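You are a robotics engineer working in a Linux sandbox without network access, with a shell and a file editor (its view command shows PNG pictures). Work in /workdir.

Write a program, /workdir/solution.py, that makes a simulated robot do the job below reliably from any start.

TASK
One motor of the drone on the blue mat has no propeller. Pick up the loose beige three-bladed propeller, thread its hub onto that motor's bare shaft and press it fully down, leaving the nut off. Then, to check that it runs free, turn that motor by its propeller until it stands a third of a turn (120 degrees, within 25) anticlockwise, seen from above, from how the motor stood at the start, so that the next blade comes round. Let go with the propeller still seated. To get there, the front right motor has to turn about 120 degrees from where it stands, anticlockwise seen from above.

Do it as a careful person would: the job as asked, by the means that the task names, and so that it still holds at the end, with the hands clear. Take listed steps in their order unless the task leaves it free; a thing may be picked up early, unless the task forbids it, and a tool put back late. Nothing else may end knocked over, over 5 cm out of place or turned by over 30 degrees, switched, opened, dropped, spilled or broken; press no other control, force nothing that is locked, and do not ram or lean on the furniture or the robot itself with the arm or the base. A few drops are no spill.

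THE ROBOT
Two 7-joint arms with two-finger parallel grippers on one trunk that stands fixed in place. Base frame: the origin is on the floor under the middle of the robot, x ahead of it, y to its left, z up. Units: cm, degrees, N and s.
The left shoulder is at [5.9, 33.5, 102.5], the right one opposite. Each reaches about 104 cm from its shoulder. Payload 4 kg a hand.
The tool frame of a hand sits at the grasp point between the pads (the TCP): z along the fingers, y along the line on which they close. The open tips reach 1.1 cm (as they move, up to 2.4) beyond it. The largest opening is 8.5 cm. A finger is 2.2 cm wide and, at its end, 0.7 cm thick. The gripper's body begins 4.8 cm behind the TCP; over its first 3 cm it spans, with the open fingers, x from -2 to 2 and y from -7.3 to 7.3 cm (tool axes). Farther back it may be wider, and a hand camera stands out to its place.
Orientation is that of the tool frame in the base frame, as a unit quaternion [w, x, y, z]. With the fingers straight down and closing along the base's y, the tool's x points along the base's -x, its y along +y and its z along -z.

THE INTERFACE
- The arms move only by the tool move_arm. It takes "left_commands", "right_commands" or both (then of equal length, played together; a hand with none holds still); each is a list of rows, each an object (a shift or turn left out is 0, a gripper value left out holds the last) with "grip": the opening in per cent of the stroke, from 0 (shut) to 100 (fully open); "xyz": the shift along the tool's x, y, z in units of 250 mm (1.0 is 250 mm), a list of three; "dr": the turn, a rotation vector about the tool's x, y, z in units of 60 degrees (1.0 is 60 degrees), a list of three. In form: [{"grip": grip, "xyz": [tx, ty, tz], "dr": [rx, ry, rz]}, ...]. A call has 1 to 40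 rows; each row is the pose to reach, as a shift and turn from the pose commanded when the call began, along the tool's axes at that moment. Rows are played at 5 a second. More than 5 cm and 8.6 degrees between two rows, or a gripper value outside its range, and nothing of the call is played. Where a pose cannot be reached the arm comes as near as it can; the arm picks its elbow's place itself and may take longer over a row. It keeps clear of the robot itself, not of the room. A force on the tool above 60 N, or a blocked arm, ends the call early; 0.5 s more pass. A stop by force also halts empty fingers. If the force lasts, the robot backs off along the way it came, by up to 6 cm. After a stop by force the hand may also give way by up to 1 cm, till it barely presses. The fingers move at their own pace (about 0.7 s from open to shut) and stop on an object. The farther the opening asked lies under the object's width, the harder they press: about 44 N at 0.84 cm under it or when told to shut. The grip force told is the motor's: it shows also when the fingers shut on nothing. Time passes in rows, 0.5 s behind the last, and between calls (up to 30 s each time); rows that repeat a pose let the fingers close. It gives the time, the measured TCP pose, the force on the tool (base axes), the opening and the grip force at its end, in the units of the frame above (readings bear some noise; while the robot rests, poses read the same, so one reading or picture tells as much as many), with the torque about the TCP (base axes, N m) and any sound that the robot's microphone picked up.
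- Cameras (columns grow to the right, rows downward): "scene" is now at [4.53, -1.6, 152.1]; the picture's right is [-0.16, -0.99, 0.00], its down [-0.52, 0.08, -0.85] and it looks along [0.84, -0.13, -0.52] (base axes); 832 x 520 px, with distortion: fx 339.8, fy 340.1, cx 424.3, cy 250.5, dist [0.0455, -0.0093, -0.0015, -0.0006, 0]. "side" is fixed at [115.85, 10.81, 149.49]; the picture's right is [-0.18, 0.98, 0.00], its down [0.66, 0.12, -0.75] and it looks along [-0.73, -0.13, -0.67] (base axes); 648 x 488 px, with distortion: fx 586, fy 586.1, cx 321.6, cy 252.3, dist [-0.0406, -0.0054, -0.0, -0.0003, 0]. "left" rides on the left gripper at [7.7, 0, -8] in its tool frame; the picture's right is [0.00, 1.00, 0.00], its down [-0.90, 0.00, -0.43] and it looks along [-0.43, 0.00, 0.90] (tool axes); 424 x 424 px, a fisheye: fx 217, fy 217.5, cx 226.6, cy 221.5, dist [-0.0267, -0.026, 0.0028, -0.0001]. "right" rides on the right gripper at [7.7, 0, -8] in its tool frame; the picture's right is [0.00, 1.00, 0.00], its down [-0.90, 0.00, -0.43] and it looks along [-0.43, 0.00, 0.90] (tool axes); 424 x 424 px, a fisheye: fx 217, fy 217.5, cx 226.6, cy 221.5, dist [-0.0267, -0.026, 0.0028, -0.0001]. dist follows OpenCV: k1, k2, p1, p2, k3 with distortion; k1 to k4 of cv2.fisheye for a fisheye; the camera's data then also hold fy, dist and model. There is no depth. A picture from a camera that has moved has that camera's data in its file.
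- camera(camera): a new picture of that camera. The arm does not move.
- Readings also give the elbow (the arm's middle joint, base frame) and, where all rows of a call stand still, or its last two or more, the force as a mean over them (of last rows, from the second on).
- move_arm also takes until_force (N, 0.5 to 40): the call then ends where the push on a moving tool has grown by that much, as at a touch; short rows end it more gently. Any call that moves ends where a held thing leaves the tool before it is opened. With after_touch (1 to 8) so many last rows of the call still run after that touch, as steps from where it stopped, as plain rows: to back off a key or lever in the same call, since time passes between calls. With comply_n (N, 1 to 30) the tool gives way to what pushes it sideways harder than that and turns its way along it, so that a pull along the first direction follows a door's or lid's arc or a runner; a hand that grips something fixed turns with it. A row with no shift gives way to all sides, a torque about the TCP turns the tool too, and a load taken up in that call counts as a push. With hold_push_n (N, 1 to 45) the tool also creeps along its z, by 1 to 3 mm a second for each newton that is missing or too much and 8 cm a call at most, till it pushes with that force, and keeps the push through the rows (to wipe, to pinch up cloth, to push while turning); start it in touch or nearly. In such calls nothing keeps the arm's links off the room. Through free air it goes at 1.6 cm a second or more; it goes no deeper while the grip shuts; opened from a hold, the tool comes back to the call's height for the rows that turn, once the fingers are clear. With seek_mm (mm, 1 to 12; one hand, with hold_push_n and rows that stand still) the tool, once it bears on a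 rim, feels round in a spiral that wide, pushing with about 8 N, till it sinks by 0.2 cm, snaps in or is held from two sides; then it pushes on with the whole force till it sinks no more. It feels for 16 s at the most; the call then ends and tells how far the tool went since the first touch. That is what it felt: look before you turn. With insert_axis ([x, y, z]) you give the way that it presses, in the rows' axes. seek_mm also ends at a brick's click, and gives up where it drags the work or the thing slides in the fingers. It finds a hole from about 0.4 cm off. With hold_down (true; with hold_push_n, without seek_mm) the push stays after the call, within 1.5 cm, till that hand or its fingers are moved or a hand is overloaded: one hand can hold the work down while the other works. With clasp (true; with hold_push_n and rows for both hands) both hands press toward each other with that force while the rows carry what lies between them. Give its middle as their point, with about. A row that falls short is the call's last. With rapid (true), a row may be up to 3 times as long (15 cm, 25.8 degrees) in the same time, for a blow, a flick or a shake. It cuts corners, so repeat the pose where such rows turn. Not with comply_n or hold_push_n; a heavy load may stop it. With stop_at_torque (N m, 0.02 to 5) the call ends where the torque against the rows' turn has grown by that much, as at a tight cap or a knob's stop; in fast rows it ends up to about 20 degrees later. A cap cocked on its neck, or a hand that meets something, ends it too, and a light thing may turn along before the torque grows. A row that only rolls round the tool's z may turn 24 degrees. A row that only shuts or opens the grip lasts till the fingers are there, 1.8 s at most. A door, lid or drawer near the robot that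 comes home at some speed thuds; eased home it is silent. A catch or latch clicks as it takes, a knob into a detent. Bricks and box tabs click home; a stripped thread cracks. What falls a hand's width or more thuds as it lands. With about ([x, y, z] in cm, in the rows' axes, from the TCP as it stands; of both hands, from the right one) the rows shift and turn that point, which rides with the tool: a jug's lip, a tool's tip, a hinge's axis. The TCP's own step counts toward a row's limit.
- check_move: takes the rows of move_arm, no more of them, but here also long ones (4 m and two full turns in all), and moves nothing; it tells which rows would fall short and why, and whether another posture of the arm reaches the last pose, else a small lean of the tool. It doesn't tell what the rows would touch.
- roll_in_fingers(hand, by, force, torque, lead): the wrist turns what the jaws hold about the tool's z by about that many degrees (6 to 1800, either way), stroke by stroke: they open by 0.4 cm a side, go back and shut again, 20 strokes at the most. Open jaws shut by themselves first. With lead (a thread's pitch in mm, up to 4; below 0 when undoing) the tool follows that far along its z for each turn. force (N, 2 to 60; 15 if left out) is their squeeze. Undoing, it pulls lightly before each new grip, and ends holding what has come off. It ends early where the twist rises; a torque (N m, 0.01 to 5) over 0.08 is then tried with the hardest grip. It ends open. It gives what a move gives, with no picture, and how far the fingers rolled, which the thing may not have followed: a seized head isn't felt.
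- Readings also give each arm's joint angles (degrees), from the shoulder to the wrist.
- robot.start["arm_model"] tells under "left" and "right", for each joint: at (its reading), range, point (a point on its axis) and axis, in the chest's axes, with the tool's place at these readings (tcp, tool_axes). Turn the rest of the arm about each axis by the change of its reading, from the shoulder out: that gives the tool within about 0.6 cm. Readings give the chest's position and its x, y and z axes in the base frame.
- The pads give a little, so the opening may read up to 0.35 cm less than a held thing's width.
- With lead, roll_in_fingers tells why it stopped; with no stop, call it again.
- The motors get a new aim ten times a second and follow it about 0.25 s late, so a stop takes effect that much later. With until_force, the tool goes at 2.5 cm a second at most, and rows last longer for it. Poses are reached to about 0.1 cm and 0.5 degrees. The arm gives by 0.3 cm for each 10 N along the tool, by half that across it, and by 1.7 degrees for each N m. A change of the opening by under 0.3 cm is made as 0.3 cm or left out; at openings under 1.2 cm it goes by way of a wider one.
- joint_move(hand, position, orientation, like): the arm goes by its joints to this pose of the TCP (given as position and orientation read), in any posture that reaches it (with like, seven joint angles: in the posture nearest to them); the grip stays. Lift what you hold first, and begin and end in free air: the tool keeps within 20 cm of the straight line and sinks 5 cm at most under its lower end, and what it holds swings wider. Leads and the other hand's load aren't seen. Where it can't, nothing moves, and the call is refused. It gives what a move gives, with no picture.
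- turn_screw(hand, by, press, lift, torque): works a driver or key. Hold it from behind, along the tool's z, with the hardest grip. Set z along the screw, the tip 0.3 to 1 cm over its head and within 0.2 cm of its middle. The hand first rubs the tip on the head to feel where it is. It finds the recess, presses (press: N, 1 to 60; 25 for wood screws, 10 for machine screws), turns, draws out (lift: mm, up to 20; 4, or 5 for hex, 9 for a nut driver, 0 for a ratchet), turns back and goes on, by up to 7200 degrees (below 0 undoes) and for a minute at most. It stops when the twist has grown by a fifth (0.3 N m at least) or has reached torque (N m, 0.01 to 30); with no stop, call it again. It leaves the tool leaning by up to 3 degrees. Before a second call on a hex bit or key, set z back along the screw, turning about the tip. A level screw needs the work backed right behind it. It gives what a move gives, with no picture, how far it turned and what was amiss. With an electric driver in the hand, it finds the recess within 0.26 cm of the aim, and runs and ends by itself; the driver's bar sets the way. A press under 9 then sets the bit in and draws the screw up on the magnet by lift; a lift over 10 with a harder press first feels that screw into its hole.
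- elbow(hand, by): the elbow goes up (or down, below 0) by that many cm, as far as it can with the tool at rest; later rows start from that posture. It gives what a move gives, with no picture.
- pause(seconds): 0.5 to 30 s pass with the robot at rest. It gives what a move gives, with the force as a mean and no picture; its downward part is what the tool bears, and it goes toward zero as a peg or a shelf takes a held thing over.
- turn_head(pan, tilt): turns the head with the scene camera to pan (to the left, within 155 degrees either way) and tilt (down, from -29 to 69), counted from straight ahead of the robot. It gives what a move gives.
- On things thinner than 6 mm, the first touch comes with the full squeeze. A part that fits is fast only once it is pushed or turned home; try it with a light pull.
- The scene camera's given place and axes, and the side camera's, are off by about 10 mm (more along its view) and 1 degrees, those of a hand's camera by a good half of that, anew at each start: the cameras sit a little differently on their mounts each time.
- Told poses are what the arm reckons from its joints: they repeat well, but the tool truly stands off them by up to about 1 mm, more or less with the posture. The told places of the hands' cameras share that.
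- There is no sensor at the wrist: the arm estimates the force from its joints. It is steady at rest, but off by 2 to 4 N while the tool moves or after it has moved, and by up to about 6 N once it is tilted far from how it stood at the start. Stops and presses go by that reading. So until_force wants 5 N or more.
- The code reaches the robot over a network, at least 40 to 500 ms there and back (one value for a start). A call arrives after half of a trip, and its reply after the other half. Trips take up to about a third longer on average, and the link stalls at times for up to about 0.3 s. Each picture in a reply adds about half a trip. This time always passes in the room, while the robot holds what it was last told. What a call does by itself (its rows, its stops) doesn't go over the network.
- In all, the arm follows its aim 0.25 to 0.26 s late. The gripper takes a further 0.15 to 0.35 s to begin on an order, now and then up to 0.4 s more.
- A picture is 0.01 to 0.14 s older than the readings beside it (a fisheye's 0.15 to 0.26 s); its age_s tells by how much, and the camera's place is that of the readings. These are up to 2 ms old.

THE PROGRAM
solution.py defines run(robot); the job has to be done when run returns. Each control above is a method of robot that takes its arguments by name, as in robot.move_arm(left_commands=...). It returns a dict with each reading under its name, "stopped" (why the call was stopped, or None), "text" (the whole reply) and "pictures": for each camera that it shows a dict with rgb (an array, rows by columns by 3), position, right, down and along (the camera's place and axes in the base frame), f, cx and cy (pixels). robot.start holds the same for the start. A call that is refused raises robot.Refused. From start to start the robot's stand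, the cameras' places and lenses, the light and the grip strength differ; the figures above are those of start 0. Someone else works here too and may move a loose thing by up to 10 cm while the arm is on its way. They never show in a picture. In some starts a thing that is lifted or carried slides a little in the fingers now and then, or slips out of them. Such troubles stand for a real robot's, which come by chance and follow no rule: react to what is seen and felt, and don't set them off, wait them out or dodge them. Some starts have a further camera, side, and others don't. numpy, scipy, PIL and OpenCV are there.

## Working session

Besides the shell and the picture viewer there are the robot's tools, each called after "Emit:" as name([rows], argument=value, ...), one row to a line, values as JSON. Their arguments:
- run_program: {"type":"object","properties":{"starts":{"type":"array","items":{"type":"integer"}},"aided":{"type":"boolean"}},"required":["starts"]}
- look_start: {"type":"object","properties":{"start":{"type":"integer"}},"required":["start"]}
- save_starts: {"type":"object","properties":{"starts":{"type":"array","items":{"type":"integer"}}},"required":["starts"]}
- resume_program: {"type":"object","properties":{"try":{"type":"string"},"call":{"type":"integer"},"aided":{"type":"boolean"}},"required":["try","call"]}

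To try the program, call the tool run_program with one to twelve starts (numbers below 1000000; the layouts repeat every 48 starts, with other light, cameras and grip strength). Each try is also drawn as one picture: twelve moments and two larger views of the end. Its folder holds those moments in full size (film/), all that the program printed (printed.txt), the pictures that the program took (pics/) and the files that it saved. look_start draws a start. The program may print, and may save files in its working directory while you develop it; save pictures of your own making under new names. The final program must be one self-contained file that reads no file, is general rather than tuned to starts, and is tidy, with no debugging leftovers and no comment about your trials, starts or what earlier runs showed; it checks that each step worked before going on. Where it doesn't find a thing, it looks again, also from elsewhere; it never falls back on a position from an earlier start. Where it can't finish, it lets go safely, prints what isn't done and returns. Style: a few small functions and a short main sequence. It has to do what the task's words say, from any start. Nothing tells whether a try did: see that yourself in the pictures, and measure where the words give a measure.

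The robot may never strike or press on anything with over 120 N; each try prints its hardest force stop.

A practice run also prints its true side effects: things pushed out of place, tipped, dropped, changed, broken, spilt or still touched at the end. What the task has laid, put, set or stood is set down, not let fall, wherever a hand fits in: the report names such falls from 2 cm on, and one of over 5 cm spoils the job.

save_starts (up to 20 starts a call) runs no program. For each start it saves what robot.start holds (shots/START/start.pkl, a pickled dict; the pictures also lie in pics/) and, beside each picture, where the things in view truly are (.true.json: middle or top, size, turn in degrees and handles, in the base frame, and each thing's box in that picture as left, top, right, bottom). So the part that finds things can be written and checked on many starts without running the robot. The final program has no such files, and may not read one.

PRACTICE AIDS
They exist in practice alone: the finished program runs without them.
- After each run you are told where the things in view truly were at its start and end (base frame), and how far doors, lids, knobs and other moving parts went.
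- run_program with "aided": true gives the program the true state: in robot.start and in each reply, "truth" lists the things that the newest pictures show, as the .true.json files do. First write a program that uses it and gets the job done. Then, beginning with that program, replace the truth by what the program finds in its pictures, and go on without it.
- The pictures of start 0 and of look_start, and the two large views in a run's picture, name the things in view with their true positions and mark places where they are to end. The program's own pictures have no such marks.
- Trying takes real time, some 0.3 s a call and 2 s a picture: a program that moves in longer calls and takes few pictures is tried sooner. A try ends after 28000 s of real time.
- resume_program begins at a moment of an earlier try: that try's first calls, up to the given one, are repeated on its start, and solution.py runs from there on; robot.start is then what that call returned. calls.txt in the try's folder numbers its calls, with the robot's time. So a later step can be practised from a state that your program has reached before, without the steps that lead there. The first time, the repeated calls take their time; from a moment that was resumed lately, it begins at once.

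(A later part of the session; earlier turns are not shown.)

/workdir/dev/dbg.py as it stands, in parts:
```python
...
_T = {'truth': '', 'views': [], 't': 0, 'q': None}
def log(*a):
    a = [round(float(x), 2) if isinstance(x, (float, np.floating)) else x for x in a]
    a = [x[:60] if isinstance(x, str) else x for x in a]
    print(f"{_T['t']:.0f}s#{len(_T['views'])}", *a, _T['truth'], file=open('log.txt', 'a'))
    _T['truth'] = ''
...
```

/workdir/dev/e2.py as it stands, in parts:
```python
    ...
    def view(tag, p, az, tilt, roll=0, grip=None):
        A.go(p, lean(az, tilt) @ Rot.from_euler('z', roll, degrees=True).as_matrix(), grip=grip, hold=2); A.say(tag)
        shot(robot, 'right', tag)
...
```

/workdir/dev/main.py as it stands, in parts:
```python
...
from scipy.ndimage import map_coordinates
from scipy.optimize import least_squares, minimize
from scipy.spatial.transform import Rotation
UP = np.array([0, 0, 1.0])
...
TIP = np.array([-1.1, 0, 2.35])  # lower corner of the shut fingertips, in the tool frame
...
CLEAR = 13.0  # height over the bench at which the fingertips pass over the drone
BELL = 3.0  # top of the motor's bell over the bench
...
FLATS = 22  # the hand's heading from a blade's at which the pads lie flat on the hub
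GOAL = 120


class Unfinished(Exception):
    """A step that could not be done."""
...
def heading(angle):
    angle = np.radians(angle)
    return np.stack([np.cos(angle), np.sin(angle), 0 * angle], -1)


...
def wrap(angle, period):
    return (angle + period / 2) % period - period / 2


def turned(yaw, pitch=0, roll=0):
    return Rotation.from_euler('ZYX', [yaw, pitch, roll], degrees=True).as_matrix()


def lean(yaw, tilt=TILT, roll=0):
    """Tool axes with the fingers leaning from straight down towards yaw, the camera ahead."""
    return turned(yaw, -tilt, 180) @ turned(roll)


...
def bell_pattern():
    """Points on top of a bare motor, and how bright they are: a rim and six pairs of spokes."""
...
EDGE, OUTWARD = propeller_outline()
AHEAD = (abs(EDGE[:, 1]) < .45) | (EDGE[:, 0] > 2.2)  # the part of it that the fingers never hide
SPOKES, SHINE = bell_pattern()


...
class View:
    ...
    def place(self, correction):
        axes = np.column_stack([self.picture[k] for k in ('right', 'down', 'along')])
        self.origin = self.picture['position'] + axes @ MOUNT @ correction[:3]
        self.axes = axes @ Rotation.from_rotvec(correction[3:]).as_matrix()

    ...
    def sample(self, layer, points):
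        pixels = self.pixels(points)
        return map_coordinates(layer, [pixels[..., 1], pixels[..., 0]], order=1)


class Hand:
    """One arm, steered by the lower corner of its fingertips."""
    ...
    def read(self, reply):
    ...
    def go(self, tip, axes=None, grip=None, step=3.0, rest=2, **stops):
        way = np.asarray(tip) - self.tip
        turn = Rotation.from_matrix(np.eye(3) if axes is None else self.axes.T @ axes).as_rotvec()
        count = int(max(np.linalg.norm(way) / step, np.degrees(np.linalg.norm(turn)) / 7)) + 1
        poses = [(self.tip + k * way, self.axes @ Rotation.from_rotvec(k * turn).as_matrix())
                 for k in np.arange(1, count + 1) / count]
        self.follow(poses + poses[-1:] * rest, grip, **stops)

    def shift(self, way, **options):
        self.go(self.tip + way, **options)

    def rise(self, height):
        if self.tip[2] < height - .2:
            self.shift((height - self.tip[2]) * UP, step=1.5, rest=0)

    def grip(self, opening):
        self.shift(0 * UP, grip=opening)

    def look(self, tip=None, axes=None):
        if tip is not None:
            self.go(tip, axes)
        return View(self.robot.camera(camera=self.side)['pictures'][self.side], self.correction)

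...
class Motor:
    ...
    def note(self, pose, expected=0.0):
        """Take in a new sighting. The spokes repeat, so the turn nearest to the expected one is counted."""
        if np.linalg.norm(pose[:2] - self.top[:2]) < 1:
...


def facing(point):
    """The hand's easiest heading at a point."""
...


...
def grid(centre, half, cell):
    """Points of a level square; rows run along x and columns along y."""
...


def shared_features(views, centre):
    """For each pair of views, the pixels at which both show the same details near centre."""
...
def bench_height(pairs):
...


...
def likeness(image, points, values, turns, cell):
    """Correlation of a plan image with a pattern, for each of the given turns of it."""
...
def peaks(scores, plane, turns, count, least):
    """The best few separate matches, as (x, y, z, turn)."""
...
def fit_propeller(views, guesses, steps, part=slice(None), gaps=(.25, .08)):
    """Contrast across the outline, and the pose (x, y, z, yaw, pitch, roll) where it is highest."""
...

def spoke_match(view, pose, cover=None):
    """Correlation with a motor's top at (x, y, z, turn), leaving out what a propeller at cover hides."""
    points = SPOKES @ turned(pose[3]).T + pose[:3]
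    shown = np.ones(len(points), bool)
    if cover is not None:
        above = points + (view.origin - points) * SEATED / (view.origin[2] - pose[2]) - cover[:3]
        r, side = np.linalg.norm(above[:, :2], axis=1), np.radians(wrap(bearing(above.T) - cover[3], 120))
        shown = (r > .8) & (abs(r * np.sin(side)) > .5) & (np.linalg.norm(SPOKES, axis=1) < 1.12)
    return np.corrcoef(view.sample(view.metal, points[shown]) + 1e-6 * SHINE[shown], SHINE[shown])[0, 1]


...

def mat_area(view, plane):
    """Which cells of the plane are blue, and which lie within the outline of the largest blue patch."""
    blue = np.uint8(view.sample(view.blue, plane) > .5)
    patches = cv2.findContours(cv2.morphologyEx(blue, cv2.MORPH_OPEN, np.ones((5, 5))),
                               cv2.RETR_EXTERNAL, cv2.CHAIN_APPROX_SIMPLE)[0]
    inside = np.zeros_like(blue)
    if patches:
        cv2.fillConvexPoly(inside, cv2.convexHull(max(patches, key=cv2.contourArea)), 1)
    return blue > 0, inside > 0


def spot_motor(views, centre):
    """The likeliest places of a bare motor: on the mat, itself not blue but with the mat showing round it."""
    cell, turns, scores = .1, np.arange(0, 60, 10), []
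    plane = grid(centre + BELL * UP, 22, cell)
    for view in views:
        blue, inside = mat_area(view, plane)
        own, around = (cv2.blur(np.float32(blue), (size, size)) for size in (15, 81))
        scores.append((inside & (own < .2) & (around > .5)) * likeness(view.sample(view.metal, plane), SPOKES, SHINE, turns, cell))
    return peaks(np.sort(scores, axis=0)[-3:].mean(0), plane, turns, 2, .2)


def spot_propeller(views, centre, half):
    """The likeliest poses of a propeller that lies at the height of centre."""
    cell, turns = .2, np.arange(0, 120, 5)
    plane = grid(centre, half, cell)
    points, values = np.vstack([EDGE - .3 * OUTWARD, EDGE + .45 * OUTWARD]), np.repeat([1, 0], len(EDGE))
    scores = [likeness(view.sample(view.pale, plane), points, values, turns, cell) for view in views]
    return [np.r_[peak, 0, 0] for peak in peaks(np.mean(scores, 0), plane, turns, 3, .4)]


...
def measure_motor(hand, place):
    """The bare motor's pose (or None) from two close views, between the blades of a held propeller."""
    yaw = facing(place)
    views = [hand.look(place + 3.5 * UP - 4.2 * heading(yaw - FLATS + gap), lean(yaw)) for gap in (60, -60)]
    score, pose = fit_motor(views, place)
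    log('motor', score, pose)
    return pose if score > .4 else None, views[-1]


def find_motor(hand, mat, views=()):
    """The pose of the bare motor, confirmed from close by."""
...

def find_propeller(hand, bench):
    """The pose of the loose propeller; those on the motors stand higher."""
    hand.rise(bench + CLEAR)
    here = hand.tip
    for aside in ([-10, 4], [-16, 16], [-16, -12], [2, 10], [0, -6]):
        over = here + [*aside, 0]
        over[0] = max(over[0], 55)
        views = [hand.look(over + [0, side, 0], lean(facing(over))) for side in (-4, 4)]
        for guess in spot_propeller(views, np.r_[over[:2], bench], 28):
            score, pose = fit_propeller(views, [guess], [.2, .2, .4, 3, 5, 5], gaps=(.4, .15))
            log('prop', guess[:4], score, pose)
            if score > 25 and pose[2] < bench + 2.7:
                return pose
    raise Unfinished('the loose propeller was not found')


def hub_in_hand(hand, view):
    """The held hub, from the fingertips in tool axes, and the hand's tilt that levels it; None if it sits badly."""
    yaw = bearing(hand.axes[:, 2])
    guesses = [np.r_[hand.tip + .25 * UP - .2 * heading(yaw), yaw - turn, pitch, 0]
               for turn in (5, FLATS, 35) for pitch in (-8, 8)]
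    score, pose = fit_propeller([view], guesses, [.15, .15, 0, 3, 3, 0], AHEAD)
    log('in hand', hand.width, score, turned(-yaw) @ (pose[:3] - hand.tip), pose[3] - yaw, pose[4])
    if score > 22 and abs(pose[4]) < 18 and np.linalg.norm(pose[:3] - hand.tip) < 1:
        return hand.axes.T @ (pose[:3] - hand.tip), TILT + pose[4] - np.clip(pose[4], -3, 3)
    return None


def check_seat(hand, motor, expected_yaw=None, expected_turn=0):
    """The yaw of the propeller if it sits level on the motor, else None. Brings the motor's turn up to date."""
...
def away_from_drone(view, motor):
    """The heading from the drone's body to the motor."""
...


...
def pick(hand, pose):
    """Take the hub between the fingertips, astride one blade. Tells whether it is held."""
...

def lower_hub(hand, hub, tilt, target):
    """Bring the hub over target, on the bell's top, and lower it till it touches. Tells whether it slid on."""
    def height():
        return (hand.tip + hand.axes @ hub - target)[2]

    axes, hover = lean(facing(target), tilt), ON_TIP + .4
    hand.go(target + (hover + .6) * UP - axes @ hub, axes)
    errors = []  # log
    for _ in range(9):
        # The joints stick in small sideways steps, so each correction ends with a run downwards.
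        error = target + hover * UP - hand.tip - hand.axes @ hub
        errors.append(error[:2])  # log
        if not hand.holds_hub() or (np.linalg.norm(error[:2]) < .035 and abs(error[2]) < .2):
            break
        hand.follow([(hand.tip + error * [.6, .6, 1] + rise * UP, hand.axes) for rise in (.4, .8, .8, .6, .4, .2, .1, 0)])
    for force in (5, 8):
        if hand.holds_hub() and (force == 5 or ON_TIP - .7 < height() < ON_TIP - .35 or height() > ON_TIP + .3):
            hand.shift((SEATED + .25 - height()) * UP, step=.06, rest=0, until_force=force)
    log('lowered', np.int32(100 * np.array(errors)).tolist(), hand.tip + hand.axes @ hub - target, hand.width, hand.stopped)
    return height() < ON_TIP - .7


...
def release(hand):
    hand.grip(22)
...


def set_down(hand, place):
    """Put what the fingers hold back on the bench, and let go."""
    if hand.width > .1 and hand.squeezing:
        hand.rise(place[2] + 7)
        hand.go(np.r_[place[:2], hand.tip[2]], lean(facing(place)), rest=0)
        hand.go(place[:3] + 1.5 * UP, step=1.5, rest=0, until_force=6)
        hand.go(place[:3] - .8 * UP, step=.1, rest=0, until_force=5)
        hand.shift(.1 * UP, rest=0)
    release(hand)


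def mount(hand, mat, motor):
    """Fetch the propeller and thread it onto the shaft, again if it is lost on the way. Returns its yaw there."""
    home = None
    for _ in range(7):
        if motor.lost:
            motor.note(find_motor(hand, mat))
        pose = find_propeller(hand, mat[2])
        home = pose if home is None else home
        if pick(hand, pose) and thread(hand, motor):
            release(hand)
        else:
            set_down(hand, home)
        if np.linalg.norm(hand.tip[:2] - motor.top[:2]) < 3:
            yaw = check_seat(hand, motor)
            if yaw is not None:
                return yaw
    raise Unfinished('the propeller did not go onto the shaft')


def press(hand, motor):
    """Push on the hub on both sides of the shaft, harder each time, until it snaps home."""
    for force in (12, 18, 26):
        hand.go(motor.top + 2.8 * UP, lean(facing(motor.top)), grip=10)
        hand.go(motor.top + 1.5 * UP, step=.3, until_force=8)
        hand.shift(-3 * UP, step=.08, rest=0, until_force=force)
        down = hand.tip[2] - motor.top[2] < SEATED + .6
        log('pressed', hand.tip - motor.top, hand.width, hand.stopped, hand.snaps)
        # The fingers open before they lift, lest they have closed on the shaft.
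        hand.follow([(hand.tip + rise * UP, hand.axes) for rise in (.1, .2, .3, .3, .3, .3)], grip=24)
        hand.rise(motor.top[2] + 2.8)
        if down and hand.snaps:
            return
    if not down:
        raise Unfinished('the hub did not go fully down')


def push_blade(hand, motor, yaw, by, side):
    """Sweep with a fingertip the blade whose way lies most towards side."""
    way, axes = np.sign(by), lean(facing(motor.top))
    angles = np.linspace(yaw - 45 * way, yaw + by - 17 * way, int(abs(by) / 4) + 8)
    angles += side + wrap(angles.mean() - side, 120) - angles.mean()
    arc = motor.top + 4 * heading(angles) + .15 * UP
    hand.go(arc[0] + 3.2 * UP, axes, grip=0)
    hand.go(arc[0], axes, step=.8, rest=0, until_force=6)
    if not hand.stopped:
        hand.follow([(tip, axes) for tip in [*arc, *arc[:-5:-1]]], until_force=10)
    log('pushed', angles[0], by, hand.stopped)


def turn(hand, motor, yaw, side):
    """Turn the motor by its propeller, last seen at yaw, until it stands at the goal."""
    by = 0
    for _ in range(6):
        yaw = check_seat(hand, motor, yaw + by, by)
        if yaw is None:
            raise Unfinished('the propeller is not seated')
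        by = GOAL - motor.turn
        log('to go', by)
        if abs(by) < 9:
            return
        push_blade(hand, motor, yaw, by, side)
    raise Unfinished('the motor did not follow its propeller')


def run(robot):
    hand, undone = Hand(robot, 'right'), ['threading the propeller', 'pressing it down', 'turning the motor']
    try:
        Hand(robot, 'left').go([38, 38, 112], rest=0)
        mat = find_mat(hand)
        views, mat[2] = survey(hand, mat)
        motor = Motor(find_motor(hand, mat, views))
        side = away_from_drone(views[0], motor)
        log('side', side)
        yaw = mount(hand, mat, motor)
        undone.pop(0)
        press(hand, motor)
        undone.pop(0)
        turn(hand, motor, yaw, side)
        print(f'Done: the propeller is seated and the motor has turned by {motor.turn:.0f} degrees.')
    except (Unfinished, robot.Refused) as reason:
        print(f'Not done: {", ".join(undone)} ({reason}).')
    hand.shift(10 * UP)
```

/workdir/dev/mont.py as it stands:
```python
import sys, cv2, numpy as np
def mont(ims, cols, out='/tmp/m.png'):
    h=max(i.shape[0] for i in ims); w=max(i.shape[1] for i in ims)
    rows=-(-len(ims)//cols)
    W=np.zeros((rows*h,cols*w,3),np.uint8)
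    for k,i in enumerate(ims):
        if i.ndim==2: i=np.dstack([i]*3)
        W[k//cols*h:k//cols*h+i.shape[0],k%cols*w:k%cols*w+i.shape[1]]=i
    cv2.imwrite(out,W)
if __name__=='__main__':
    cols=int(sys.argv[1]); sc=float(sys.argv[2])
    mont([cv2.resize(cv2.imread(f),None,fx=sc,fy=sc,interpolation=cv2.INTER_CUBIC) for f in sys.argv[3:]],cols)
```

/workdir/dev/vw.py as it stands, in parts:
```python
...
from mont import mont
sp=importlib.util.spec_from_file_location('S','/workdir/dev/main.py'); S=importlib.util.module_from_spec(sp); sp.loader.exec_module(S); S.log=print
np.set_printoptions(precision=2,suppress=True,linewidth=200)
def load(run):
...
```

View /tmp/m.png

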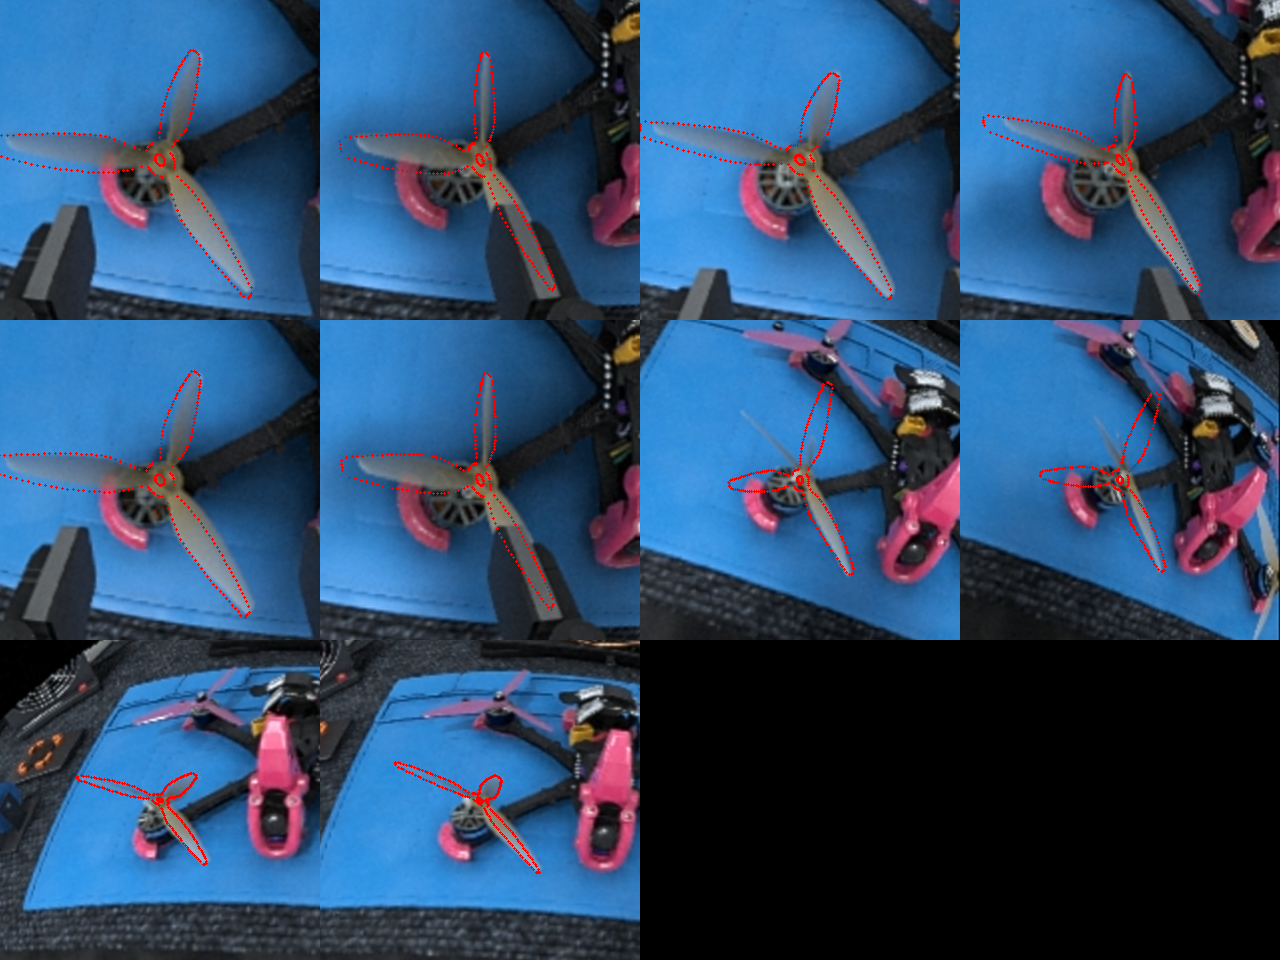

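```bash
cd /workdir; cat > /tmp/b.py <<'E'
import sys,time; sys.path[:0]=['/workdir/dev']
from vw import *
V=load('022_start23'); vs=[V[k-1] for k in (18,19,20,21)]
E0=S.EDGE.copy(); n=len(E0)//3
for tw in (-35,-25,-15,0,15,25,35):
    one=E0[:n].copy(); r=one[:56,0]
    one[:56,2]=one[:56,1]*np.tan(np.radians(tw))*np.minimum(3/r,1.4)
    S.EDGE=np.vstack([one@S.turned(k).T for k in (0,120,240)])
    print(tw,S.fit_propeller(vs,[np.array([75.74,-13.59,84.6,96.4,-41.3,17.3])],[.1,.1,.2,2,2,2],gaps=(.25,.1)))
E
python3 /tmp/b.py
(cat dev/main.py dev/dbg.py; cat <<'E'

def run(robot):
    hand = Hand(robot, 'right')
    def show(tag):
        r = robot.camera(camera='right')
        t = [t for t in r['truth'] if t['name'] == 'propeller' and np.linalg.norm(np.array(t['centre']) - hand.tip) < 9]
        for q in t[:1]: print(tag, _T['t'], hand.width, hand.tip, q['centre'], q['yaw'], q.get('tilt'))
        if not t: print(tag, 'gone', _T['t'], hand.width)
    hub = np.array([60.88, -0.32, 80.43]); axes = lean(2.8, 0)
    p = hub + (3 - 1.1) * heading(2.8)
    hand.go(p + 2 * UP, axes, grip=30); show('over')
    hand.go(p - 1 * UP, axes, step=.1, rest=0, until_force=5); hand.shift(.12 * UP); show('down')
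    hand.grip(0); show('shut')
    hand.shift(4 * UP); show('lift')
    hand.shift([0, 5, 0]); show('move')
    hand.shift(-5 * UP, step=.2, rest=0, until_force=5); show('down')
    hand.grip(30); hand.shift(4 * UP); show('free')
E
) > solution.py
```

```text
-35 (np.float64(18.15273094177246), array([ 75.87, -13.62,  84.33,  99.62,   1.56, -11.58]))
-25 (np.float64(9.94742488861084), array([ 75.87, -13.05,  83.63,  98.9 , -25.12,  18.07]))
-15 (np.float64(10.688563346862793), array([ 75.8 , -13.27,  84.2 ,  97.44, -31.15,  18.23]))
0 (np.float64(13.775888442993164), array([ 75.86, -13.8 ,  84.65,  95.72, -43.79,  17.7 ]))
15 (np.float64(19.79706382751465), array([ 75.84, -13.71,  84.53,  95.81, -42.86,  17.84]))
25 (np.float64(22.09967041015625), array([ 75.85, -13.68,  84.38,  96.04, -42.18,  17.81]))
35 (np.float64(16.736492156982422), array([ 75.85, -13.7 ,  84.28,  96.46, -42.85,  17.61]))
```

Emit:
resume_program(try="runs/022_start23", call=36, aided=true)

```text
start 23: the program ran to its end; ended at 83 s after 16 calls; force stops 0; side effects: none; picture: runs/026_start23/film.png
truly, at the start (base frame, cm): front right motor middle [75.3, -13.0, 83.1], turned to -0.0 degrees (shut 0.0, open 360.0); propeller middle [62.3, -0.5, 80.4], turned -90.0 degrees
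truly, at the end (base frame, cm): front right motor middle [75.3, -13.0, 83.1], turned to -0.0 degrees (shut 0.0, open 360.0); propeller middle [62.4, 4.9, 80.4], turned -117.0 degrees; brass insert middle [69.5, 7.0, 82.2], slid to 0.0 (shut 0.0, open 0.5); printed camera mount middle [69.5, 7.0, 81.2], turned -90.0 degrees; circuit board middle [70.0, 14.0, 80.6], turned -90.0 degrees; solder reel middle [79.5, 7.0, 84.3], turned to -0.0 degrees (shut 0.0, open 360.0); solder dispenser middle [78.6, 7.0, 82.9], turned -90.0 degrees; circuit board middle [70.0, 19.0, 80.6], turned -82.0 degrees; battery checker middle [85.0, 19.0, 81.7], turned -86.0 degrees; board holder middle [89.5, 7.5, 81.3], turned -90.0 degrees; propeller middle [89.7, -12.6, 84.2], turned -90.0 degrees; rear right motor middle [88.9, -13.4, 83.1], turned to -0.0 degrees (shut 0.0, open 360.0); battery pack middle [71.0, 35.0, 82.4], turned -90.0 degrees; racing drone middle [81.8, -22.2, 85.3], turned 116.0 degrees; front battery strap middle [84.1, -22.3, 86.5], turned to -0.0 degrees (shut -12.0, open 35.0); rear battery strap middle [86.7, -21.7, 86.5], turned to 0.0 degrees (shut -12.0, open 35.0)
truly, parts that move: front right motor turns from 0 (shut) to 360 (open) degrees: -0 at the start, -0 to -0 on the way, -0 at the end; front left motor turns from 0 (shut) to 360 (open) degrees: -0 at the start, -0 to -0 on the way, -0 at the end; brass insert slides from 0 (shut) to 5 (open) mm: 0 at the start, 0 to 0 on the way, 0 at the end; front battery strap turns from -12 (shut) to 35 (open) degrees: -0 at the start, -0 to -0 on the way, -0 at the end; rear battery strap turns from -12 (shut) to 35 (open) degrees: 0 at the start, 0 to 0 on the way, 0 at the end; solder reel turns from 0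 (shut) to 360 (open) degrees: -0 at the start, -0 to -0 on the way, -0 at the end; rear right motor turns from 0 (shut) to 360 (open) degrees: -0 at the start, -0 to -0 on the way, -0 at the end; rear left motor turns from 0 (shut) to 360 (open) degrees: -0 at the start, -0 to -0 on the way, -0 at the end
over 60.0 2.53 [62.68 -0.28 82.35] [62.3, -0.5, 80.4] -90.0 2
down 68.4 2.53 [62.83 -0.29 80.12] [62.3, -0.5, 80.4] -90.0 2
shut 71.0 0.35 [63.21 -0.48 81.37] [62.7, -0.5, 82.3] -119.0 57
lift 72.8 0.2 [62.85 -0.31 84.11] [62.4, -0.3, 85.1] -132.0 68
move 74.7 0.2 [62.88  4.64 84.07] [62.4, 4.6, 85.1] -132.0 68
down 79.0 0.2 [62.88  4.72 81.63] [62.4, 4.7, 82.6] -132.0 68
free 82.5 2.6 [62.89  4.67 85.61] [62.4, 4.9, 80.4] -117.0 1
```

```bash
cd /workdir; cp dev/main.py dev/main_022.py; python3 - <<'E'
p='/workdir/dev/main.py'; s=open(p).read()
old=s[s.index("def mat_area"):s.index("def spot_motor")]
new='''def mat_area(view, plane):
    """Which cells of the plane are blue, and which lie within the outline of the large blue patches."""
    blue = np.uint8(view.sample(view.blue, plane) > .5)
    patches = cv2.findContours(cv2.morphologyEx(blue, cv2.MORPH_OPEN, np.ones((5, 5))),
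                               cv2.RETR_EXTERNAL, cv2.CHAIN_APPROX_SIMPLE)[0]
    cell = plane[1, 0, 0] - plane[0, 0, 0]
    large = [patch for patch in patches if cv2.contourArea(patch) * cell ** 2 > 40]
    inside = np.zeros_like(blue)
    if large:
        cv2.fillConvexPoly(inside, cv2.convexHull(np.vstack(large)), 1)
    return blue > 0, inside > 0


'''
open(p,'w').write(s.replace(old,new))
E
cat > /tmp/a.py <<'E'
import sys,glob,os; sys.path[:0]=['/workdir/dev']
from vw import *
M={0:(80.3,-8),1:(80.3,-3),2:(75.3,-3),3:(75.3,-13),4:(75.3,-8)}
S.log=lambda *a: None
for r in sorted(glob.glob('runs/020*')+glob.glob('runs/022*')):
    V=load(os.path.basename(r)); n=int(r.split('start')[1]); m=np.array(M[n%48%5])
    below=V[1].d['tip']+[18,7,-24]
    pairs=S.shared_features(V[:2],below)
    plane=S.grid(np.r_[below[:2],S.bench_height(pairs)],45,.3)
    b,i=S.mat_area(V[1],plane); mat=plane[i].mean(0)
    corr=V[8].d['corr']
    for v in V[:8]: v.place(corr)
    mat[2]=80.7
    plane=S.grid(mat+3*S.UP,22,.1); out=[]; rings=[]; scs=[]
    ring=np.linalg.norm(S.grid(np.zeros(3),5.5,.1),axis=2); ring=np.float32((ring>2.8)&(ring<5.5)); ring/=ring.sum()
    for v in V[2:8]:
        blue,inside=S.mat_area(v,plane)
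        rings.append(cv2.filter2D(np.float32(inside&~blue),-1,ring)/np.maximum(.01,cv2.filter2D(np.float32(inside),-1,ring))+(~inside))
    rings=np.array(rings)
    for d in ((0,0),(-.5,-18.1),(13.6,-.4),(12.7,-18.5)):
        k=np.unravel_index(np.linalg.norm(plane[...,:2]-m-d,axis=2).argmin(),plane.shape[:2])
        out.append(np.sort(rings[:,k[0],k[1]])[:3])
    print(n,mat[:2]-m,round(i.sum()*.09),*out)
E
python3 /tmp/a.py
```

```text
12 [10.45 -9.23] 1487 [0.04 0.04 0.04] [0.2  0.22 0.26] [0.18 0.19 0.19] [0.2  0.2  0.21]
13 [ 9.96 -9.43] 1508 [0.04 0.04 0.04] [0.2  0.2  0.21] [0.18 0.19 0.19] [0.2  0.2  0.21]
14 [ 9.68 -8.95] 1456 [0.04 0.04 0.05] [0.21 0.22 0.24] [0.2  0.21 0.21] [0.21 0.21 0.22]
15 [11.22 -9.66] 1490 [0.05 0.06 0.06] [0.24 0.27 0.31] [0.23 0.24 0.24] [0.24 0.24 0.29]
16 [10.7  -8.86] 1534 [0.04 0.04 0.04] [0.21 0.22 0.24] [0.19 0.19 0.19] [0.21 0.21 0.22]
17 [10.51 -8.59] 1474 [0.04 0.04 0.05] [0.21 0.25 0.28] [0.2  0.21 0.22] [0.22 0.22 0.24]
18 [10.55 -9.63] 1514 [0.04 0.04 0.04] [0.19 0.2  0.2 ] [0.17 0.18 0.18] [0.18 0.18 0.19]
19 [10.23 -8.57] 1458 [0.04 0.04 0.05] [0.21 0.23 0.24] [0.19 0.2  0.2 ] [0.22 0.22 0.23]
1031 [10.46 -9.66] 1525 [0.04 0.04 0.04] [0.2  0.22 0.22] [0.18 0.19 0.19] [0.2  0.2  0.21]
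20 [11.04 -9.46] 1500 [0.05 0.07 0.07] [0.22 0.22 0.23] [0.25 0.27 0.29] [0.23 0.24 0.24]
21 [10.24 -9.24] 1514 [0.04 0.04 0.04] [0.2  0.22 0.23] [0.19 0.19 0.2 ] [0.2 0.2 0.2]
22 [ 9.79 -8.08] 1463 [0.04 0.04 0.04] [0.2  0.22 0.22] [0.19 0.19 0.19] [0.2  0.21 0.21]
23 [ 9.84 -9.66] 1483 [0.04 0.04 0.04] [0.19 0.19 0.19] [0.17 0.18 0.18] [0.19 0.19 0.2 ]
24 [11.04 -9.27] 1495 [0.05 0.05 0.05] [0.21 0.24 0.28] [0.19 0.2  0.2 ] [0.21 0.21 0.23]
250008 [ 9.91 -9.57] 1481 [0.04 0.04 0.04] [0.19 0.2  0.22] [0.17 0.19 0.19] [0.19 0.19 0.2 ]
40123 [10.14 -5.75] 1482 [0.45 0.46 0.47] [0.1  0.1  0.12] [0.52 0.53 0.53] [0.27 0.27 0.28]
5077 [ 10.25 -20.06] 1491 [0.02 0.02 0.02] [0.29 0.31 0.31] [0.06 0.06 0.07] [0.38 0.38 0.4 ]
777777 [  9.67 -10.12] 1491 [0.04 0.04 0.04] [0.2  0.22 0.22] [0.19 0.2  0.2 ] [0.2  0.21 0.22]
```

```bash
cd /workdir; python3 - <<'E'
p='/workdir/dev/main.py'; s=open(p).read()
def sub(a,b,new):
    global s
    i=s.index(a); j=s.index(b,i); s=s[:i]+new+s[j:]
def rep(a,b):
    global s
    assert s.count(a)==1,(a,s.count(a)); s=s.replace(a,b)
rep("import least_squares, minimize","import differential_evolution, least_squares, minimize")
rep("GOAL = 120\n","TWIST = 25  # slope of a blade across its width\nGOAL = 120\n")
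rep('''def lean(yaw''','''def slant(pose):
    return np.degrees(np.arccos(turned(*pose[3:])[2, 2]))


def apart(a, b):
    return np.linalg.norm(a[:2] - b[:2])


def lean(yaw''')
rep("SPOKES, SHINE = bell_pattern()\n","""RIBS = np.array([[turned(k) @ [r, .02 * r + beside, 0] for k in (0, 120, 240) for r in np.linspace(1, 6.2, 12)]
                 for beside in (0, -1.1, 1.1)])  # along the middle of each blade, and to both sides of it
SPOKES, SHINE = bell_pattern()
""")
rep('''def spoke_match(''','''def search_propeller(views, place):
    """Contrast of the blades with their flanks, and the pose in any attitude over place where it is highest."""
    def cost(poses):
        frames = Rotation.from_euler('ZYX', poses[3:].T, degrees=True).as_matrix()
        points = np.einsum('nij,spj->snpi', frames, RIBS) + poses[:3].T[:, None]
        seen = np.array([view.sample(view.pale, points) for view in views])
        return -np.clip(seen[:, 0] - seen[:, 1:].max(1), -10, 50).mean((0, 2))

    bounds = [*zip(place - [2.5, 2.5, 1], place + [2.5, 2.5, 6]), (-70, 70), (-60, 60), (-60, 60)]
    fits = [differential_evolution(cost, bounds, maxiter=80, popsize=40, recombination=.9, seed=seed,
                                   polish=False, updating='deferred', vectorized=True) for seed in range(3)]
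    return max(((-fit.fun, fit.x) for fit in fits), key=lambda fit: fit[0])


def spoke_match(''')
sub("def spot_motor","def spot_propeller",'''def spot_motor(views, centre):
    """The likeliest places of a bare motor: spokes on the mat, with no blades hiding the mat round them."""
    cell, turns, scores = .1, np.arange(0, 60, 10), []
    plane = grid(centre + BELL * UP, 22, cell)
    ring = np.float32(abs(np.linalg.norm(grid(0 * UP, 5.5, cell), axis=2) - 4.15) < 1.35)
    for view in views:
        blue, inside = mat_area(view, plane)
        hidden, whole = (cv2.filter2D(np.float32(cells), -1, ring) for cells in (inside & ~blue, inside))
        bare = inside & (cv2.blur(np.float32(blue), (15, 15)) < .2) & (hidden < .13 * whole)
        scores.append(bare * likeness(view.sample(view.metal, plane), SPOKES, SHINE, turns, cell))
    return peaks(np.sort(scores, axis=0)[-3:].mean(0), plane, turns, 2, .15)


''')
rep("peaks(np.mean(scores, 0), plane, turns, 3, .4)","peaks(np.mean(scores, 0), plane, turns, 3, .3)")
rep("score > .4 else None","score > .45 else None")
sub("def find_propeller","def hub_in_hand",'''def fallen_propeller(hand, bench, motor):
    """The pose of a propeller that lies by the bare motor or leans on it, or None."""
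    over = np.r_[motor.top[:2], bench + CLEAR]
    views = [hand.look(over + way, lean(facing(over))) for way in ([-8, -5, 0], [0, -5, 0], [0, 6, 0], [-8, 6, 0])]
    fits = [search_propeller(views, np.r_[guess[:2], bench]) for guess in spot_propeller(views, motor.top - UP, 9)]
    for fit in fits: log('fallen', fit[0], fit[1][:3] - motor.top, fit[1][3:], slant(fit[1]))  # log
    score, pose = max(fits, key=lambda fit: fit[0], default=(0, None))
    return pose if score > 25 else None


def find_propeller(hand, bench, motor):
    """The pose of the loose propeller; those on the other motors stand higher."""
    hand.rise(bench + CLEAR)
    for aside in ([-10, 4], [-16, 16], [-16, -12], [2, 10], [0, -6]):
        over = np.r_[motor.top[:2] + aside, bench + CLEAR]
        views = [hand.look(over + [0, side, 0], lean(facing(over))) for side in (-4, 4)]
        for guess in spot_propeller(views, over - CLEAR * UP, 28):
            score, pose = fit_propeller(views, [guess], [.2, .2, .4, 3, 5, 5], gaps=(.4, .15))
            log('prop', guess[:4], score, pose)
            if score > 25 and pose[2] < bench + 2.7 and apart(pose, motor.top) > 8:
                return pose
        pose = fallen_propeller(hand, bench, motor)
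        if pose is not None:
            return pose
    raise Unfinished('the loose propeller was not found')


''')
rep('''def lower_hub(''','''def pinch_blade(hand, pose, bench, motor):
    """Take a fallen propeller by the faces of a blade that is raised, steep and clear of the drone."""
    def merit(spot, frame):
        offset = spot - motor.top
        outward = offset @ heading(motor.outward)
        clearance = apart(offset, min(outward, 0) * heading(motor.outward))
        return min(clearance, 3.5) + .4 * min(spot[2] - bench, 4) + .2 * min(outward, 2) + 1.5 * frame[2, 1]

    frames = [turned(*pose[3:]) @ turned(k, 0, TWIST) for k in (0, 120, 240)]
    spot, frame = max(((pose[:3] + r * frame[:, 0], frame) for frame in frames for r in (3.5, 4.5)),
                      key=lambda choice: merit(*choice))
    yaw, pitch, slope = Rotation.from_matrix(frame).as_euler('ZYX', degrees=True)
    across = turned(yaw, pitch, max(slope - 90, -35, -12 * max(spot[2] - bench, 0)))[:, 1]
    axes = lean(facing(spot), 10)
    axes = Rotation.align_vectors([across * np.sign(across @ axes[:, 1])], [axes[:, 1]])[0].as_matrix() @ axes
    tip = spot + axes @ (TIP - [0, 0, 1.3])
    hand.go(np.r_[(tip - 4 * axes[:, 2])[:2], bench + CLEAR], axes, grip=28, rest=0)
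    hand.go(tip - 4 * axes[:, 2], axes, step=1.5, rest=1, until_force=6)
    hand.go(tip, axes, step=.2, rest=0, until_force=5)
    log('blade', spot - motor.top, yaw, pitch, slope, axes[:, 2], hand.tip - tip, hand.stopped)
    hand.shift(.15 * UP, rest=0)
    hand.grip(0)
    log('pinched', hand.width, hand.tip - tip)


def lower_hub(''')
rep("ON_TIP + .4\n","ON_TIP + .6\n")
rep("target + (hover + .6) * UP","target + (hover + .5) * UP")
sub("def set_down","def press",'''def set_down(hand, place):
    """Put what the fingers hold back on the bench, and let go."""
    if hand.width > .08 and hand.squeezing:
        hand.rise(place[2] + 11)
        hand.go(np.r_[place[:2], hand.tip[2]], rest=0)
        hand.go(place[:3] - .8 * UP, step=.3, rest=0, until_force=5)
        hand.shift(.1 * UP, rest=0)
    log('set down', hand.width, hand.tip)
    release(hand)


def mount(hand, mat, motor):
    """Fetch the propeller and thread it onto the shaft, again if it is lost on the way. Returns its yaw there."""
    home, missed = None, False
    for _ in range(10):
        if motor.lost:
            motor.note(find_motor(hand, mat))
        pose = find_propeller(hand, mat[2], motor)
        home = pose if home is None else home
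        if apart(pose, motor.top) < .5 and slant(pose) < 12:
            pass
        elif apart(pose, motor.top) < 9 and (slant(pose) > 12 or missed):
            pinch_blade(hand, pose, mat[2], motor)
            set_down(hand, home)
            missed = False
        else:
            missed = not pick(hand, pose)
            if not missed and thread(hand, motor):
                release(hand)
            else:
                set_down(hand, home)
        if apart(hand.tip, motor.top) < 3 or apart(pose, motor.top) < .5:
            yaw = check_seat(hand, motor)
            if yaw is not None:
                return yaw
    raise Unfinished('the propeller did not go onto the shaft')


''')
rep('''        side = away_from_drone(views[0], motor)
        log('side', side)
''','''        motor.outward = away_from_drone(views[0], motor)
        log('side', motor.outward)
''')
rep("turn(hand, motor, yaw, side)\n        print","turn(hand, motor, yaw)\n        print")
rep("def turn(hand, motor, yaw, side)","def turn(hand, motor, yaw)")
rep("        push_blade(hand, motor, yaw, by, side)","        push_blade(hand, motor, yaw, by)")
rep("def push_blade(hand, motor, yaw, by, side):\n    \"\"\"Sweep with a fingertip the blade whose way lies most towards side.","def push_blade(hand, motor, yaw, by):\n    \"\"\"Sweep with a fingertip the blade whose way lies farthest from the drone's body.")
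rep("angles += side + wrap(angles.mean() - side, 120)","angles += motor.outward + wrap(angles.mean() - motor.outward, 120)")
open(p,'w').write(s)
E
cat > dev/trouble2.py <<'E'

# ---- repeated drops by the motor (development only)
_pick, _mount, _thread = pick, mount, thread
_S = {'drops': 0}
def thread(hand, motor):
    rng = np.random.default_rng(int(abs(hand.correction[0]) * 1e7) + _S['drops'])
    if _S['drops'] >= DROPS: return _thread(hand, motor)
    _S['drops'] += 1
    yaw = facing(motor.top); kind = rng.integers(3)
    if kind == 0: at = motor.top + 2.8 * UP + rng.uniform(.1, .5) * heading(rng.uniform(0, 360))
    else: at = motor.top + 3.5 * UP - rng.uniform(.5, 4.5) * heading(yaw - FLATS + rng.uniform(-60, 60))
    hand.rise(motor.top[2] + 3.5); hand.go(np.r_[at[:2], motor.top[2] + 3.5], lean(yaw)); hand.go(at); hand.grip(22); hand.rise(motor.top[2] + 7); hand.grip(0); hand.look()
    log('DROPPED', _S['drops'], at - motor.top)
    return False
def mount(hand, mat, motor):
    for _ in range(2):
        try: return _mount(hand, mat, motor)
        except Unfinished as e:
            log('UNFINISHED', str(e))
            if 'did not go' not in str(e): raise
    raise Unfinished('gave up')
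E
(cat dev/main.py dev/dbg.py; echo "DROPS=3"; cat dev/trouble2.py) > solution.py; python3 -c "import scipy; print(scipy.__version__)"
```

```text
1.16.1
```

Emit:
run_program(starts=[20,25,26,27], aided=true)

```text
start 20: the program ran to its end; ended at 377 s after 231 calls; force stops 0; side effects: none; picture: runs/027_start20/film.png
truly, at the start (base frame, cm): front right motor middle [80.3, -8.0, 83.1], turned to -0.0 degrees (shut 0.0, open 360.0)
truly, at the end (base frame, cm): front right motor middle [80.1, -8.0, 83.1], turned to 120.9 degrees (shut 0.0, open 360.0); propeller middle [79.9, -6.7, 84.2], turned 17.0 degrees; front battery strap middle [89.0, -17.3, 86.5], turned to -0.0 degrees (shut -12.0, open 35.0); rear battery strap middle [91.5, -16.7, 86.5], turned to -0.0 degrees (shut -12.0, open 35.0); racing drone middle [86.7, -17.2, 85.3], turned 117.0 degrees; propeller middle [94.6, -7.6, 84.2], turned -90.0 degrees; rear right motor middle [93.7, -8.3, 83.1], turned to -0.0 degrees (shut 0.0, open 360.0); solder reel middle [84.5, 12.0, 84.3], turned to -0.0 degrees (shut 0.0, open 360.0); brass insert middle [74.5, 12.0, 82.2], slid to 0.0 (shut 0.0, open 0.5); propeller nut middle [79.8, -26.1, 84.8], turned -90.0 degrees; propeller middle [79.6, -27.5, 84.2], turned -90.0 degrees; printed camera mount middle [74.5, 12.0, 81.2], turned -90.0 degrees; front left motor middle [79.8, -26.1, 83.1], turned to 0.0 degrees (shut 0.0, open 360.0); solder dispenser middle [83.6, 12.0, 82.9], turned -90.0 degrees; silicone work mat middle [89.7, -17.5, 80.8], turned -90.0 degrees; propeller nut middle [93.4, -26.4, 84.8], turned -90.0 degrees
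truly, parts that move: front right motor turns from 0 (shut) to 360 (open) degrees: -0 at the start, -0 to 120.9 on the way, 120.9 at the end; front left motor turns from 0 (shut) to 360 (open) degrees: -0 at the start, -0 to -0 on the way, 0 at the end; brass insert slides from 0 (shut) to 5 (open) mm: 0 at the start, 0 to 0 on the way, 0 at the end; solder reel turns from 0 (shut) to 360 (open) degrees: -0 at the start, -0 to -0 on the way, -0 at the end; front battery strap turns from -12 (shut) to 35 (open) degrees: -0 at the start, -0.1 to -0 on the way, -0 at the end; rear battery strap turns from -12 (shut) to 35 (open) degrees: 0 at the start, 0 to 0 on the way, -0 at the end; rear right motor turns from 0 (shut) to 360 (open) degrees: -0 at the start, -0 to -0 on the way, -0 at the end; rear left motor turns from 0 (shut) to 360 (open) degrees: -0 at the start, -0 to -0 on the way, -0 at the end
Done: the propeller is seated and the motor has turned by 122 degrees.

start 25: the program ran to its end; ended at 669 s after 395 calls; force stops 0; side effects: none; picture: runs/027_start25/film.png
truly, at the start (base frame, cm): front right motor middle [80.3, -8.0, 83.1], turned to -0.0 degrees (shut 0.0, open 360.0); propeller middle [67.3, 4.5, 80.4], turned -90.0 degrees; printed camera mount middle [74.5, 12.0, 81.2], turned -90.0 degrees; circuit board middle [75.0, 19.0, 80.6], turned -90.0 degrees; circuit board middle [75.0, 24.0, 80.6], turned -82.0 degrees
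truly, at the end (base frame, cm): front right motor middle [80.1, -7.7, 83.1], turned to 121.3 degrees (shut 0.0, open 360.0); propeller middle [80.0, -6.3, 84.2], turned 15.0 degrees; front battery strap middle [89.0, -17.0, 86.5], turned to -0.0 degrees (shut -12.0, open 35.0); rear battery strap middle [91.5, -16.4, 86.5], turned to -0.0 degrees (shut -12.0, open 35.0); racing drone middle [86.7, -16.9, 85.3], turned 116.0 degrees; propeller middle [94.6, -7.4, 84.2], turned -90.0 degrees; rear right motor middle [93.7, -8.1, 83.1], turned to -0.0 degrees (shut 0.0, open 360.0); solder reel middle [84.5, 12.0, 84.3], turned to -0.0 degrees (shut 0.0, open 360.0); propeller nut middle [79.6, -25.8, 84.8], turned -90.0 degrees; propeller middle [79.4, -27.2, 84.2], turned -90.0 degrees; printed camera mount middle [74.7, 12.3, 81.2], turned -92.0 degrees; solder dispenser middle [83.6, 12.0, 82.9], turned -90.0 degrees; front left motor middle [79.6, -25.8, 83.1], turned to -0.0 degrees (shut 0.0, open 360.0); silicone work mat middle [89.8, -17.5, 80.8], turned -90.0 degrees; propeller nut middle [93.2, -26.2, 84.8], turned -90.0 degrees; propeller middle [92.5, -25.3, 84.2], turned -90.0 degrees
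truly, parts that move: front right motor turns from 0 (shut) to 360 (open) degrees: -0 at the start, -0.7 to 121.3 on the way, 121.3 at the end; front left motor turns from 0 (shut) to 360 (open) degrees: -0 at the start, -0 to -0 on the way, -0 at the end; solder reel turns from 0 (shut) to 360 (open) degrees: -0 at the start, -0 to -0 on the way, -0 at the end; front battery strap turns from -12 (shut) to 35 (open) degrees: -0 at the start, -0.1 to -0 on the way, -0 at the end; rear battery strap turns from -12 (shut) to 35 (open) degrees: 0 at the start, 0 to 0 on the way, -0 at the end; rear right motor turns from 0 (shut) to 360 (open) degrees: -0 at the start, -0 to -0 on the way, -0 at the end; rear left motor turns from 0 (shut) to 360 (open) degrees: -0 at the start, -0 to -0 on the way, -0 at the end; inner screw box lid turns from 0 (shut) to 150 (open) degrees: -0 at the start, -0 to -0 on the way, -0 at the end
Done: the propeller is seated and the motor has turned by 121 degrees.

start 26: the program ran to its end; ended at 315 s after 215 calls; force stops 0; side effects: prop fr tipped; picture: runs/027_start26/film.png
truly, at the start (base frame, cm): front right motor middle [80.3, -3.0, 83.1], turned to -0.0 degrees (shut 0.0, open 360.0); propeller middle [67.3, 9.5, 80.4], turned -90.0 degrees; printed camera mount middle [74.5, 17.0, 81.2], turned -90.0 degrees
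truly, at the end (base frame, cm): front right motor middle [80.3, -3.0, 83.1], turned to 0.0 degrees (shut 0.0, open 360.0); propeller middle [77.5, -1.7, 82.7], turned -141.0 degrees; racing drone middle [86.8, -12.2, 85.3], turned 117.0 degrees; front battery strap middle [89.1, -12.3, 86.5], turned to -0.0 degrees (shut -12.0, open 35.0); propeller middle [79.6, -22.5, 84.2], turned -90.0 degrees; rear battery strap middle [91.7, -11.7, 86.5], turned to 0.0 degrees (shut -12.0, open 35.0); front left motor middle [79.8, -21.1, 83.1], turned to -0.0 degrees (shut 0.0, open 360.0); propeller nut middle [93.9, -3.3, 84.8], turned -90.0 degrees; propeller middle [94.7, -2.6, 84.2], turned -90.0 degrees; rear right motor middle [93.9, -3.3, 83.1], turned to 0.0 degrees (shut 0.0, open 360.0); silicone work mat middle [89.7, -12.5, 80.8], turned -90.0 degrees; propeller nut middle [93.4, -21.4, 84.8], turned -90.0 degrees; propeller middle [92.7, -20.6, 84.2], turned -90.0 degrees; rear left motor middle [93.4, -21.4, 83.1], turned to 0.0 degrees (shut 0.0, open 360.0); printed camera mount middle [74.5, 17.0, 81.2], turned -90.0 degrees; solder reel middle [84.5, 17.0, 84.3], turned to -0.0 degrees (shut 0.0, open 360.0)
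truly, parts that move: front right motor turns from 0 (shut) to 360 (open) degrees: -0 at the start, -0 to -0 on the way, 0 at the end; front left motor turns from 0 (shut) to 360 (open) degrees: -0 at the start, -0 to -0 on the way, -0 at the end; front battery strap turns from -12 (shut) to 35 (open) degrees: -0 at the start, -0 to -0 on the way, -0 at the end; solder reel turns from 0 (shut) to 360 (open) degrees: -0 at the start, -0 to -0 on the way, -0 at the end; rear battery strap turns from -12 (shut) to 35 (open) degrees: 0 at the start, 0 to 0 on the way, 0 at the end; rear right motor turns from 0 (shut) to 360 (open) degrees: -0 at the start, -0 to -0 on the way, 0 at the end; rear left motor turns from 0 (shut) to 360 (open) degrees: -0 at the start, -0 to -0 on the way, 0 at the end; inner screw box lid turns from 0 (shut) to 150 (open) degrees: -0 at the start, -0 to -0 on the way, -0 at the end
Not done: threading the propeller, pressing it down, turning the motor (row 1 steps farther than a row can; nothing moved).

start 27: the program ran to its end; ended at 361 s after 240 calls; force stops 0; side effects: none; picture: runs/027_start27/film.png
truly, at the start (base frame, cm): front right motor middle [75.3, -3.0, 83.1], turned to -0.0 degrees (shut 0.0, open 360.0); propeller middle [62.3, 9.5, 80.4], turned -90.0 degrees; propeller middle [74.6, -22.5, 84.2], turned -90.0 degrees; printed camera mount middle [69.5, 17.0, 81.2], turned -90.0 degrees; front left motor middle [74.8, -21.1, 83.1], turned to -0.0 degrees (shut 0.0, open 360.0); circuit board middle [70.0, 24.0, 80.6], turned -90.0 degrees; circuit board middle [70.0, 29.0, 80.6], turned -82.0 degrees
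truly, at the end (base frame, cm): front right motor middle [75.3, -3.0, 83.1], turned to 117.9 degrees (shut 0.0, open 360.0); propeller middle [75.1, -1.6, 84.2], turned 15.0 degrees; front battery strap middle [84.1, -12.3, 86.5], turned to -0.1 degrees (shut -12.0, open 35.0); rear battery strap middle [86.6, -11.7, 86.5], turned to 0.0 degrees (shut -12.0, open 35.0); racing drone middle [81.8, -12.2, 85.3], turned 116.0 degrees; propeller middle [89.7, -2.6, 84.2], turned -90.0 degrees; rear right motor middle [88.9, -3.3, 83.1], turned to -0.0 degrees (shut 0.0, open 360.0); solder reel middle [79.5, 17.0, 84.3], turned to -0.0 degrees (shut 0.0, open 360.0); propeller nut middle [74.8, -21.0, 84.8], turned -90.0 degrees; propeller middle [74.6, -22.4, 84.2], turned -90.0 degrees; printed camera mount middle [69.5, 17.0, 81.2], turned -90.0 degrees; front left motor middle [74.8, -21.0, 83.1], turned to 0.0 degrees (shut 0.0, open 360.0); solder dispenser middle [78.6, 17.0, 82.9], turned -90.0 degrees; silicone work mat middle [84.8, -12.5, 80.8], turned -90.0 degrees; propeller nut middle [88.4, -21.4, 84.8], turned -90.0 degrees; propeller middle [87.6, -20.5, 84.2], turned -90.0 degrees
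truly, parts that move: front right motor turns from 0 (shut) to 360 (open) degrees: -0 at the start, -0 to 117.9 on the way, 117.9 at the end; front left motor turns from 0 (shut) to 360 (open) degrees: -0 at the start, -0 to -0 on the way, 0 at the end; front battery strap turns from -12 (shut) to 35 (open) degrees: -0 at the start, -0.1 to -0 on the way, -0.1 at the end; rear battery strap turns from -12 (shut) to 35 (open) degrees: 0 at the start, 0 to 0 on the way, 0 at the end; solder reel turns from 0 (shut) to 360 (open) degrees: -0 at the start, -0 to -0 on the way, -0 at the end; rear right motor turns from 0 (shut) to 360 (open) degrees: -0 at the start, -0 to -0 on the way, -0 at the end; rear left motor turns from 0 (shut) to 360 (open) degrees: -0 at the start, -0 to -0 on the way, 0 at the end; inner screw box lid turns from 0 (shut) to 150 (open) degrees: -0 at the start, -0 to -0 on the way, -0 at the end
Done: the propeller is seated and the motor has turned by 118 degrees.
```

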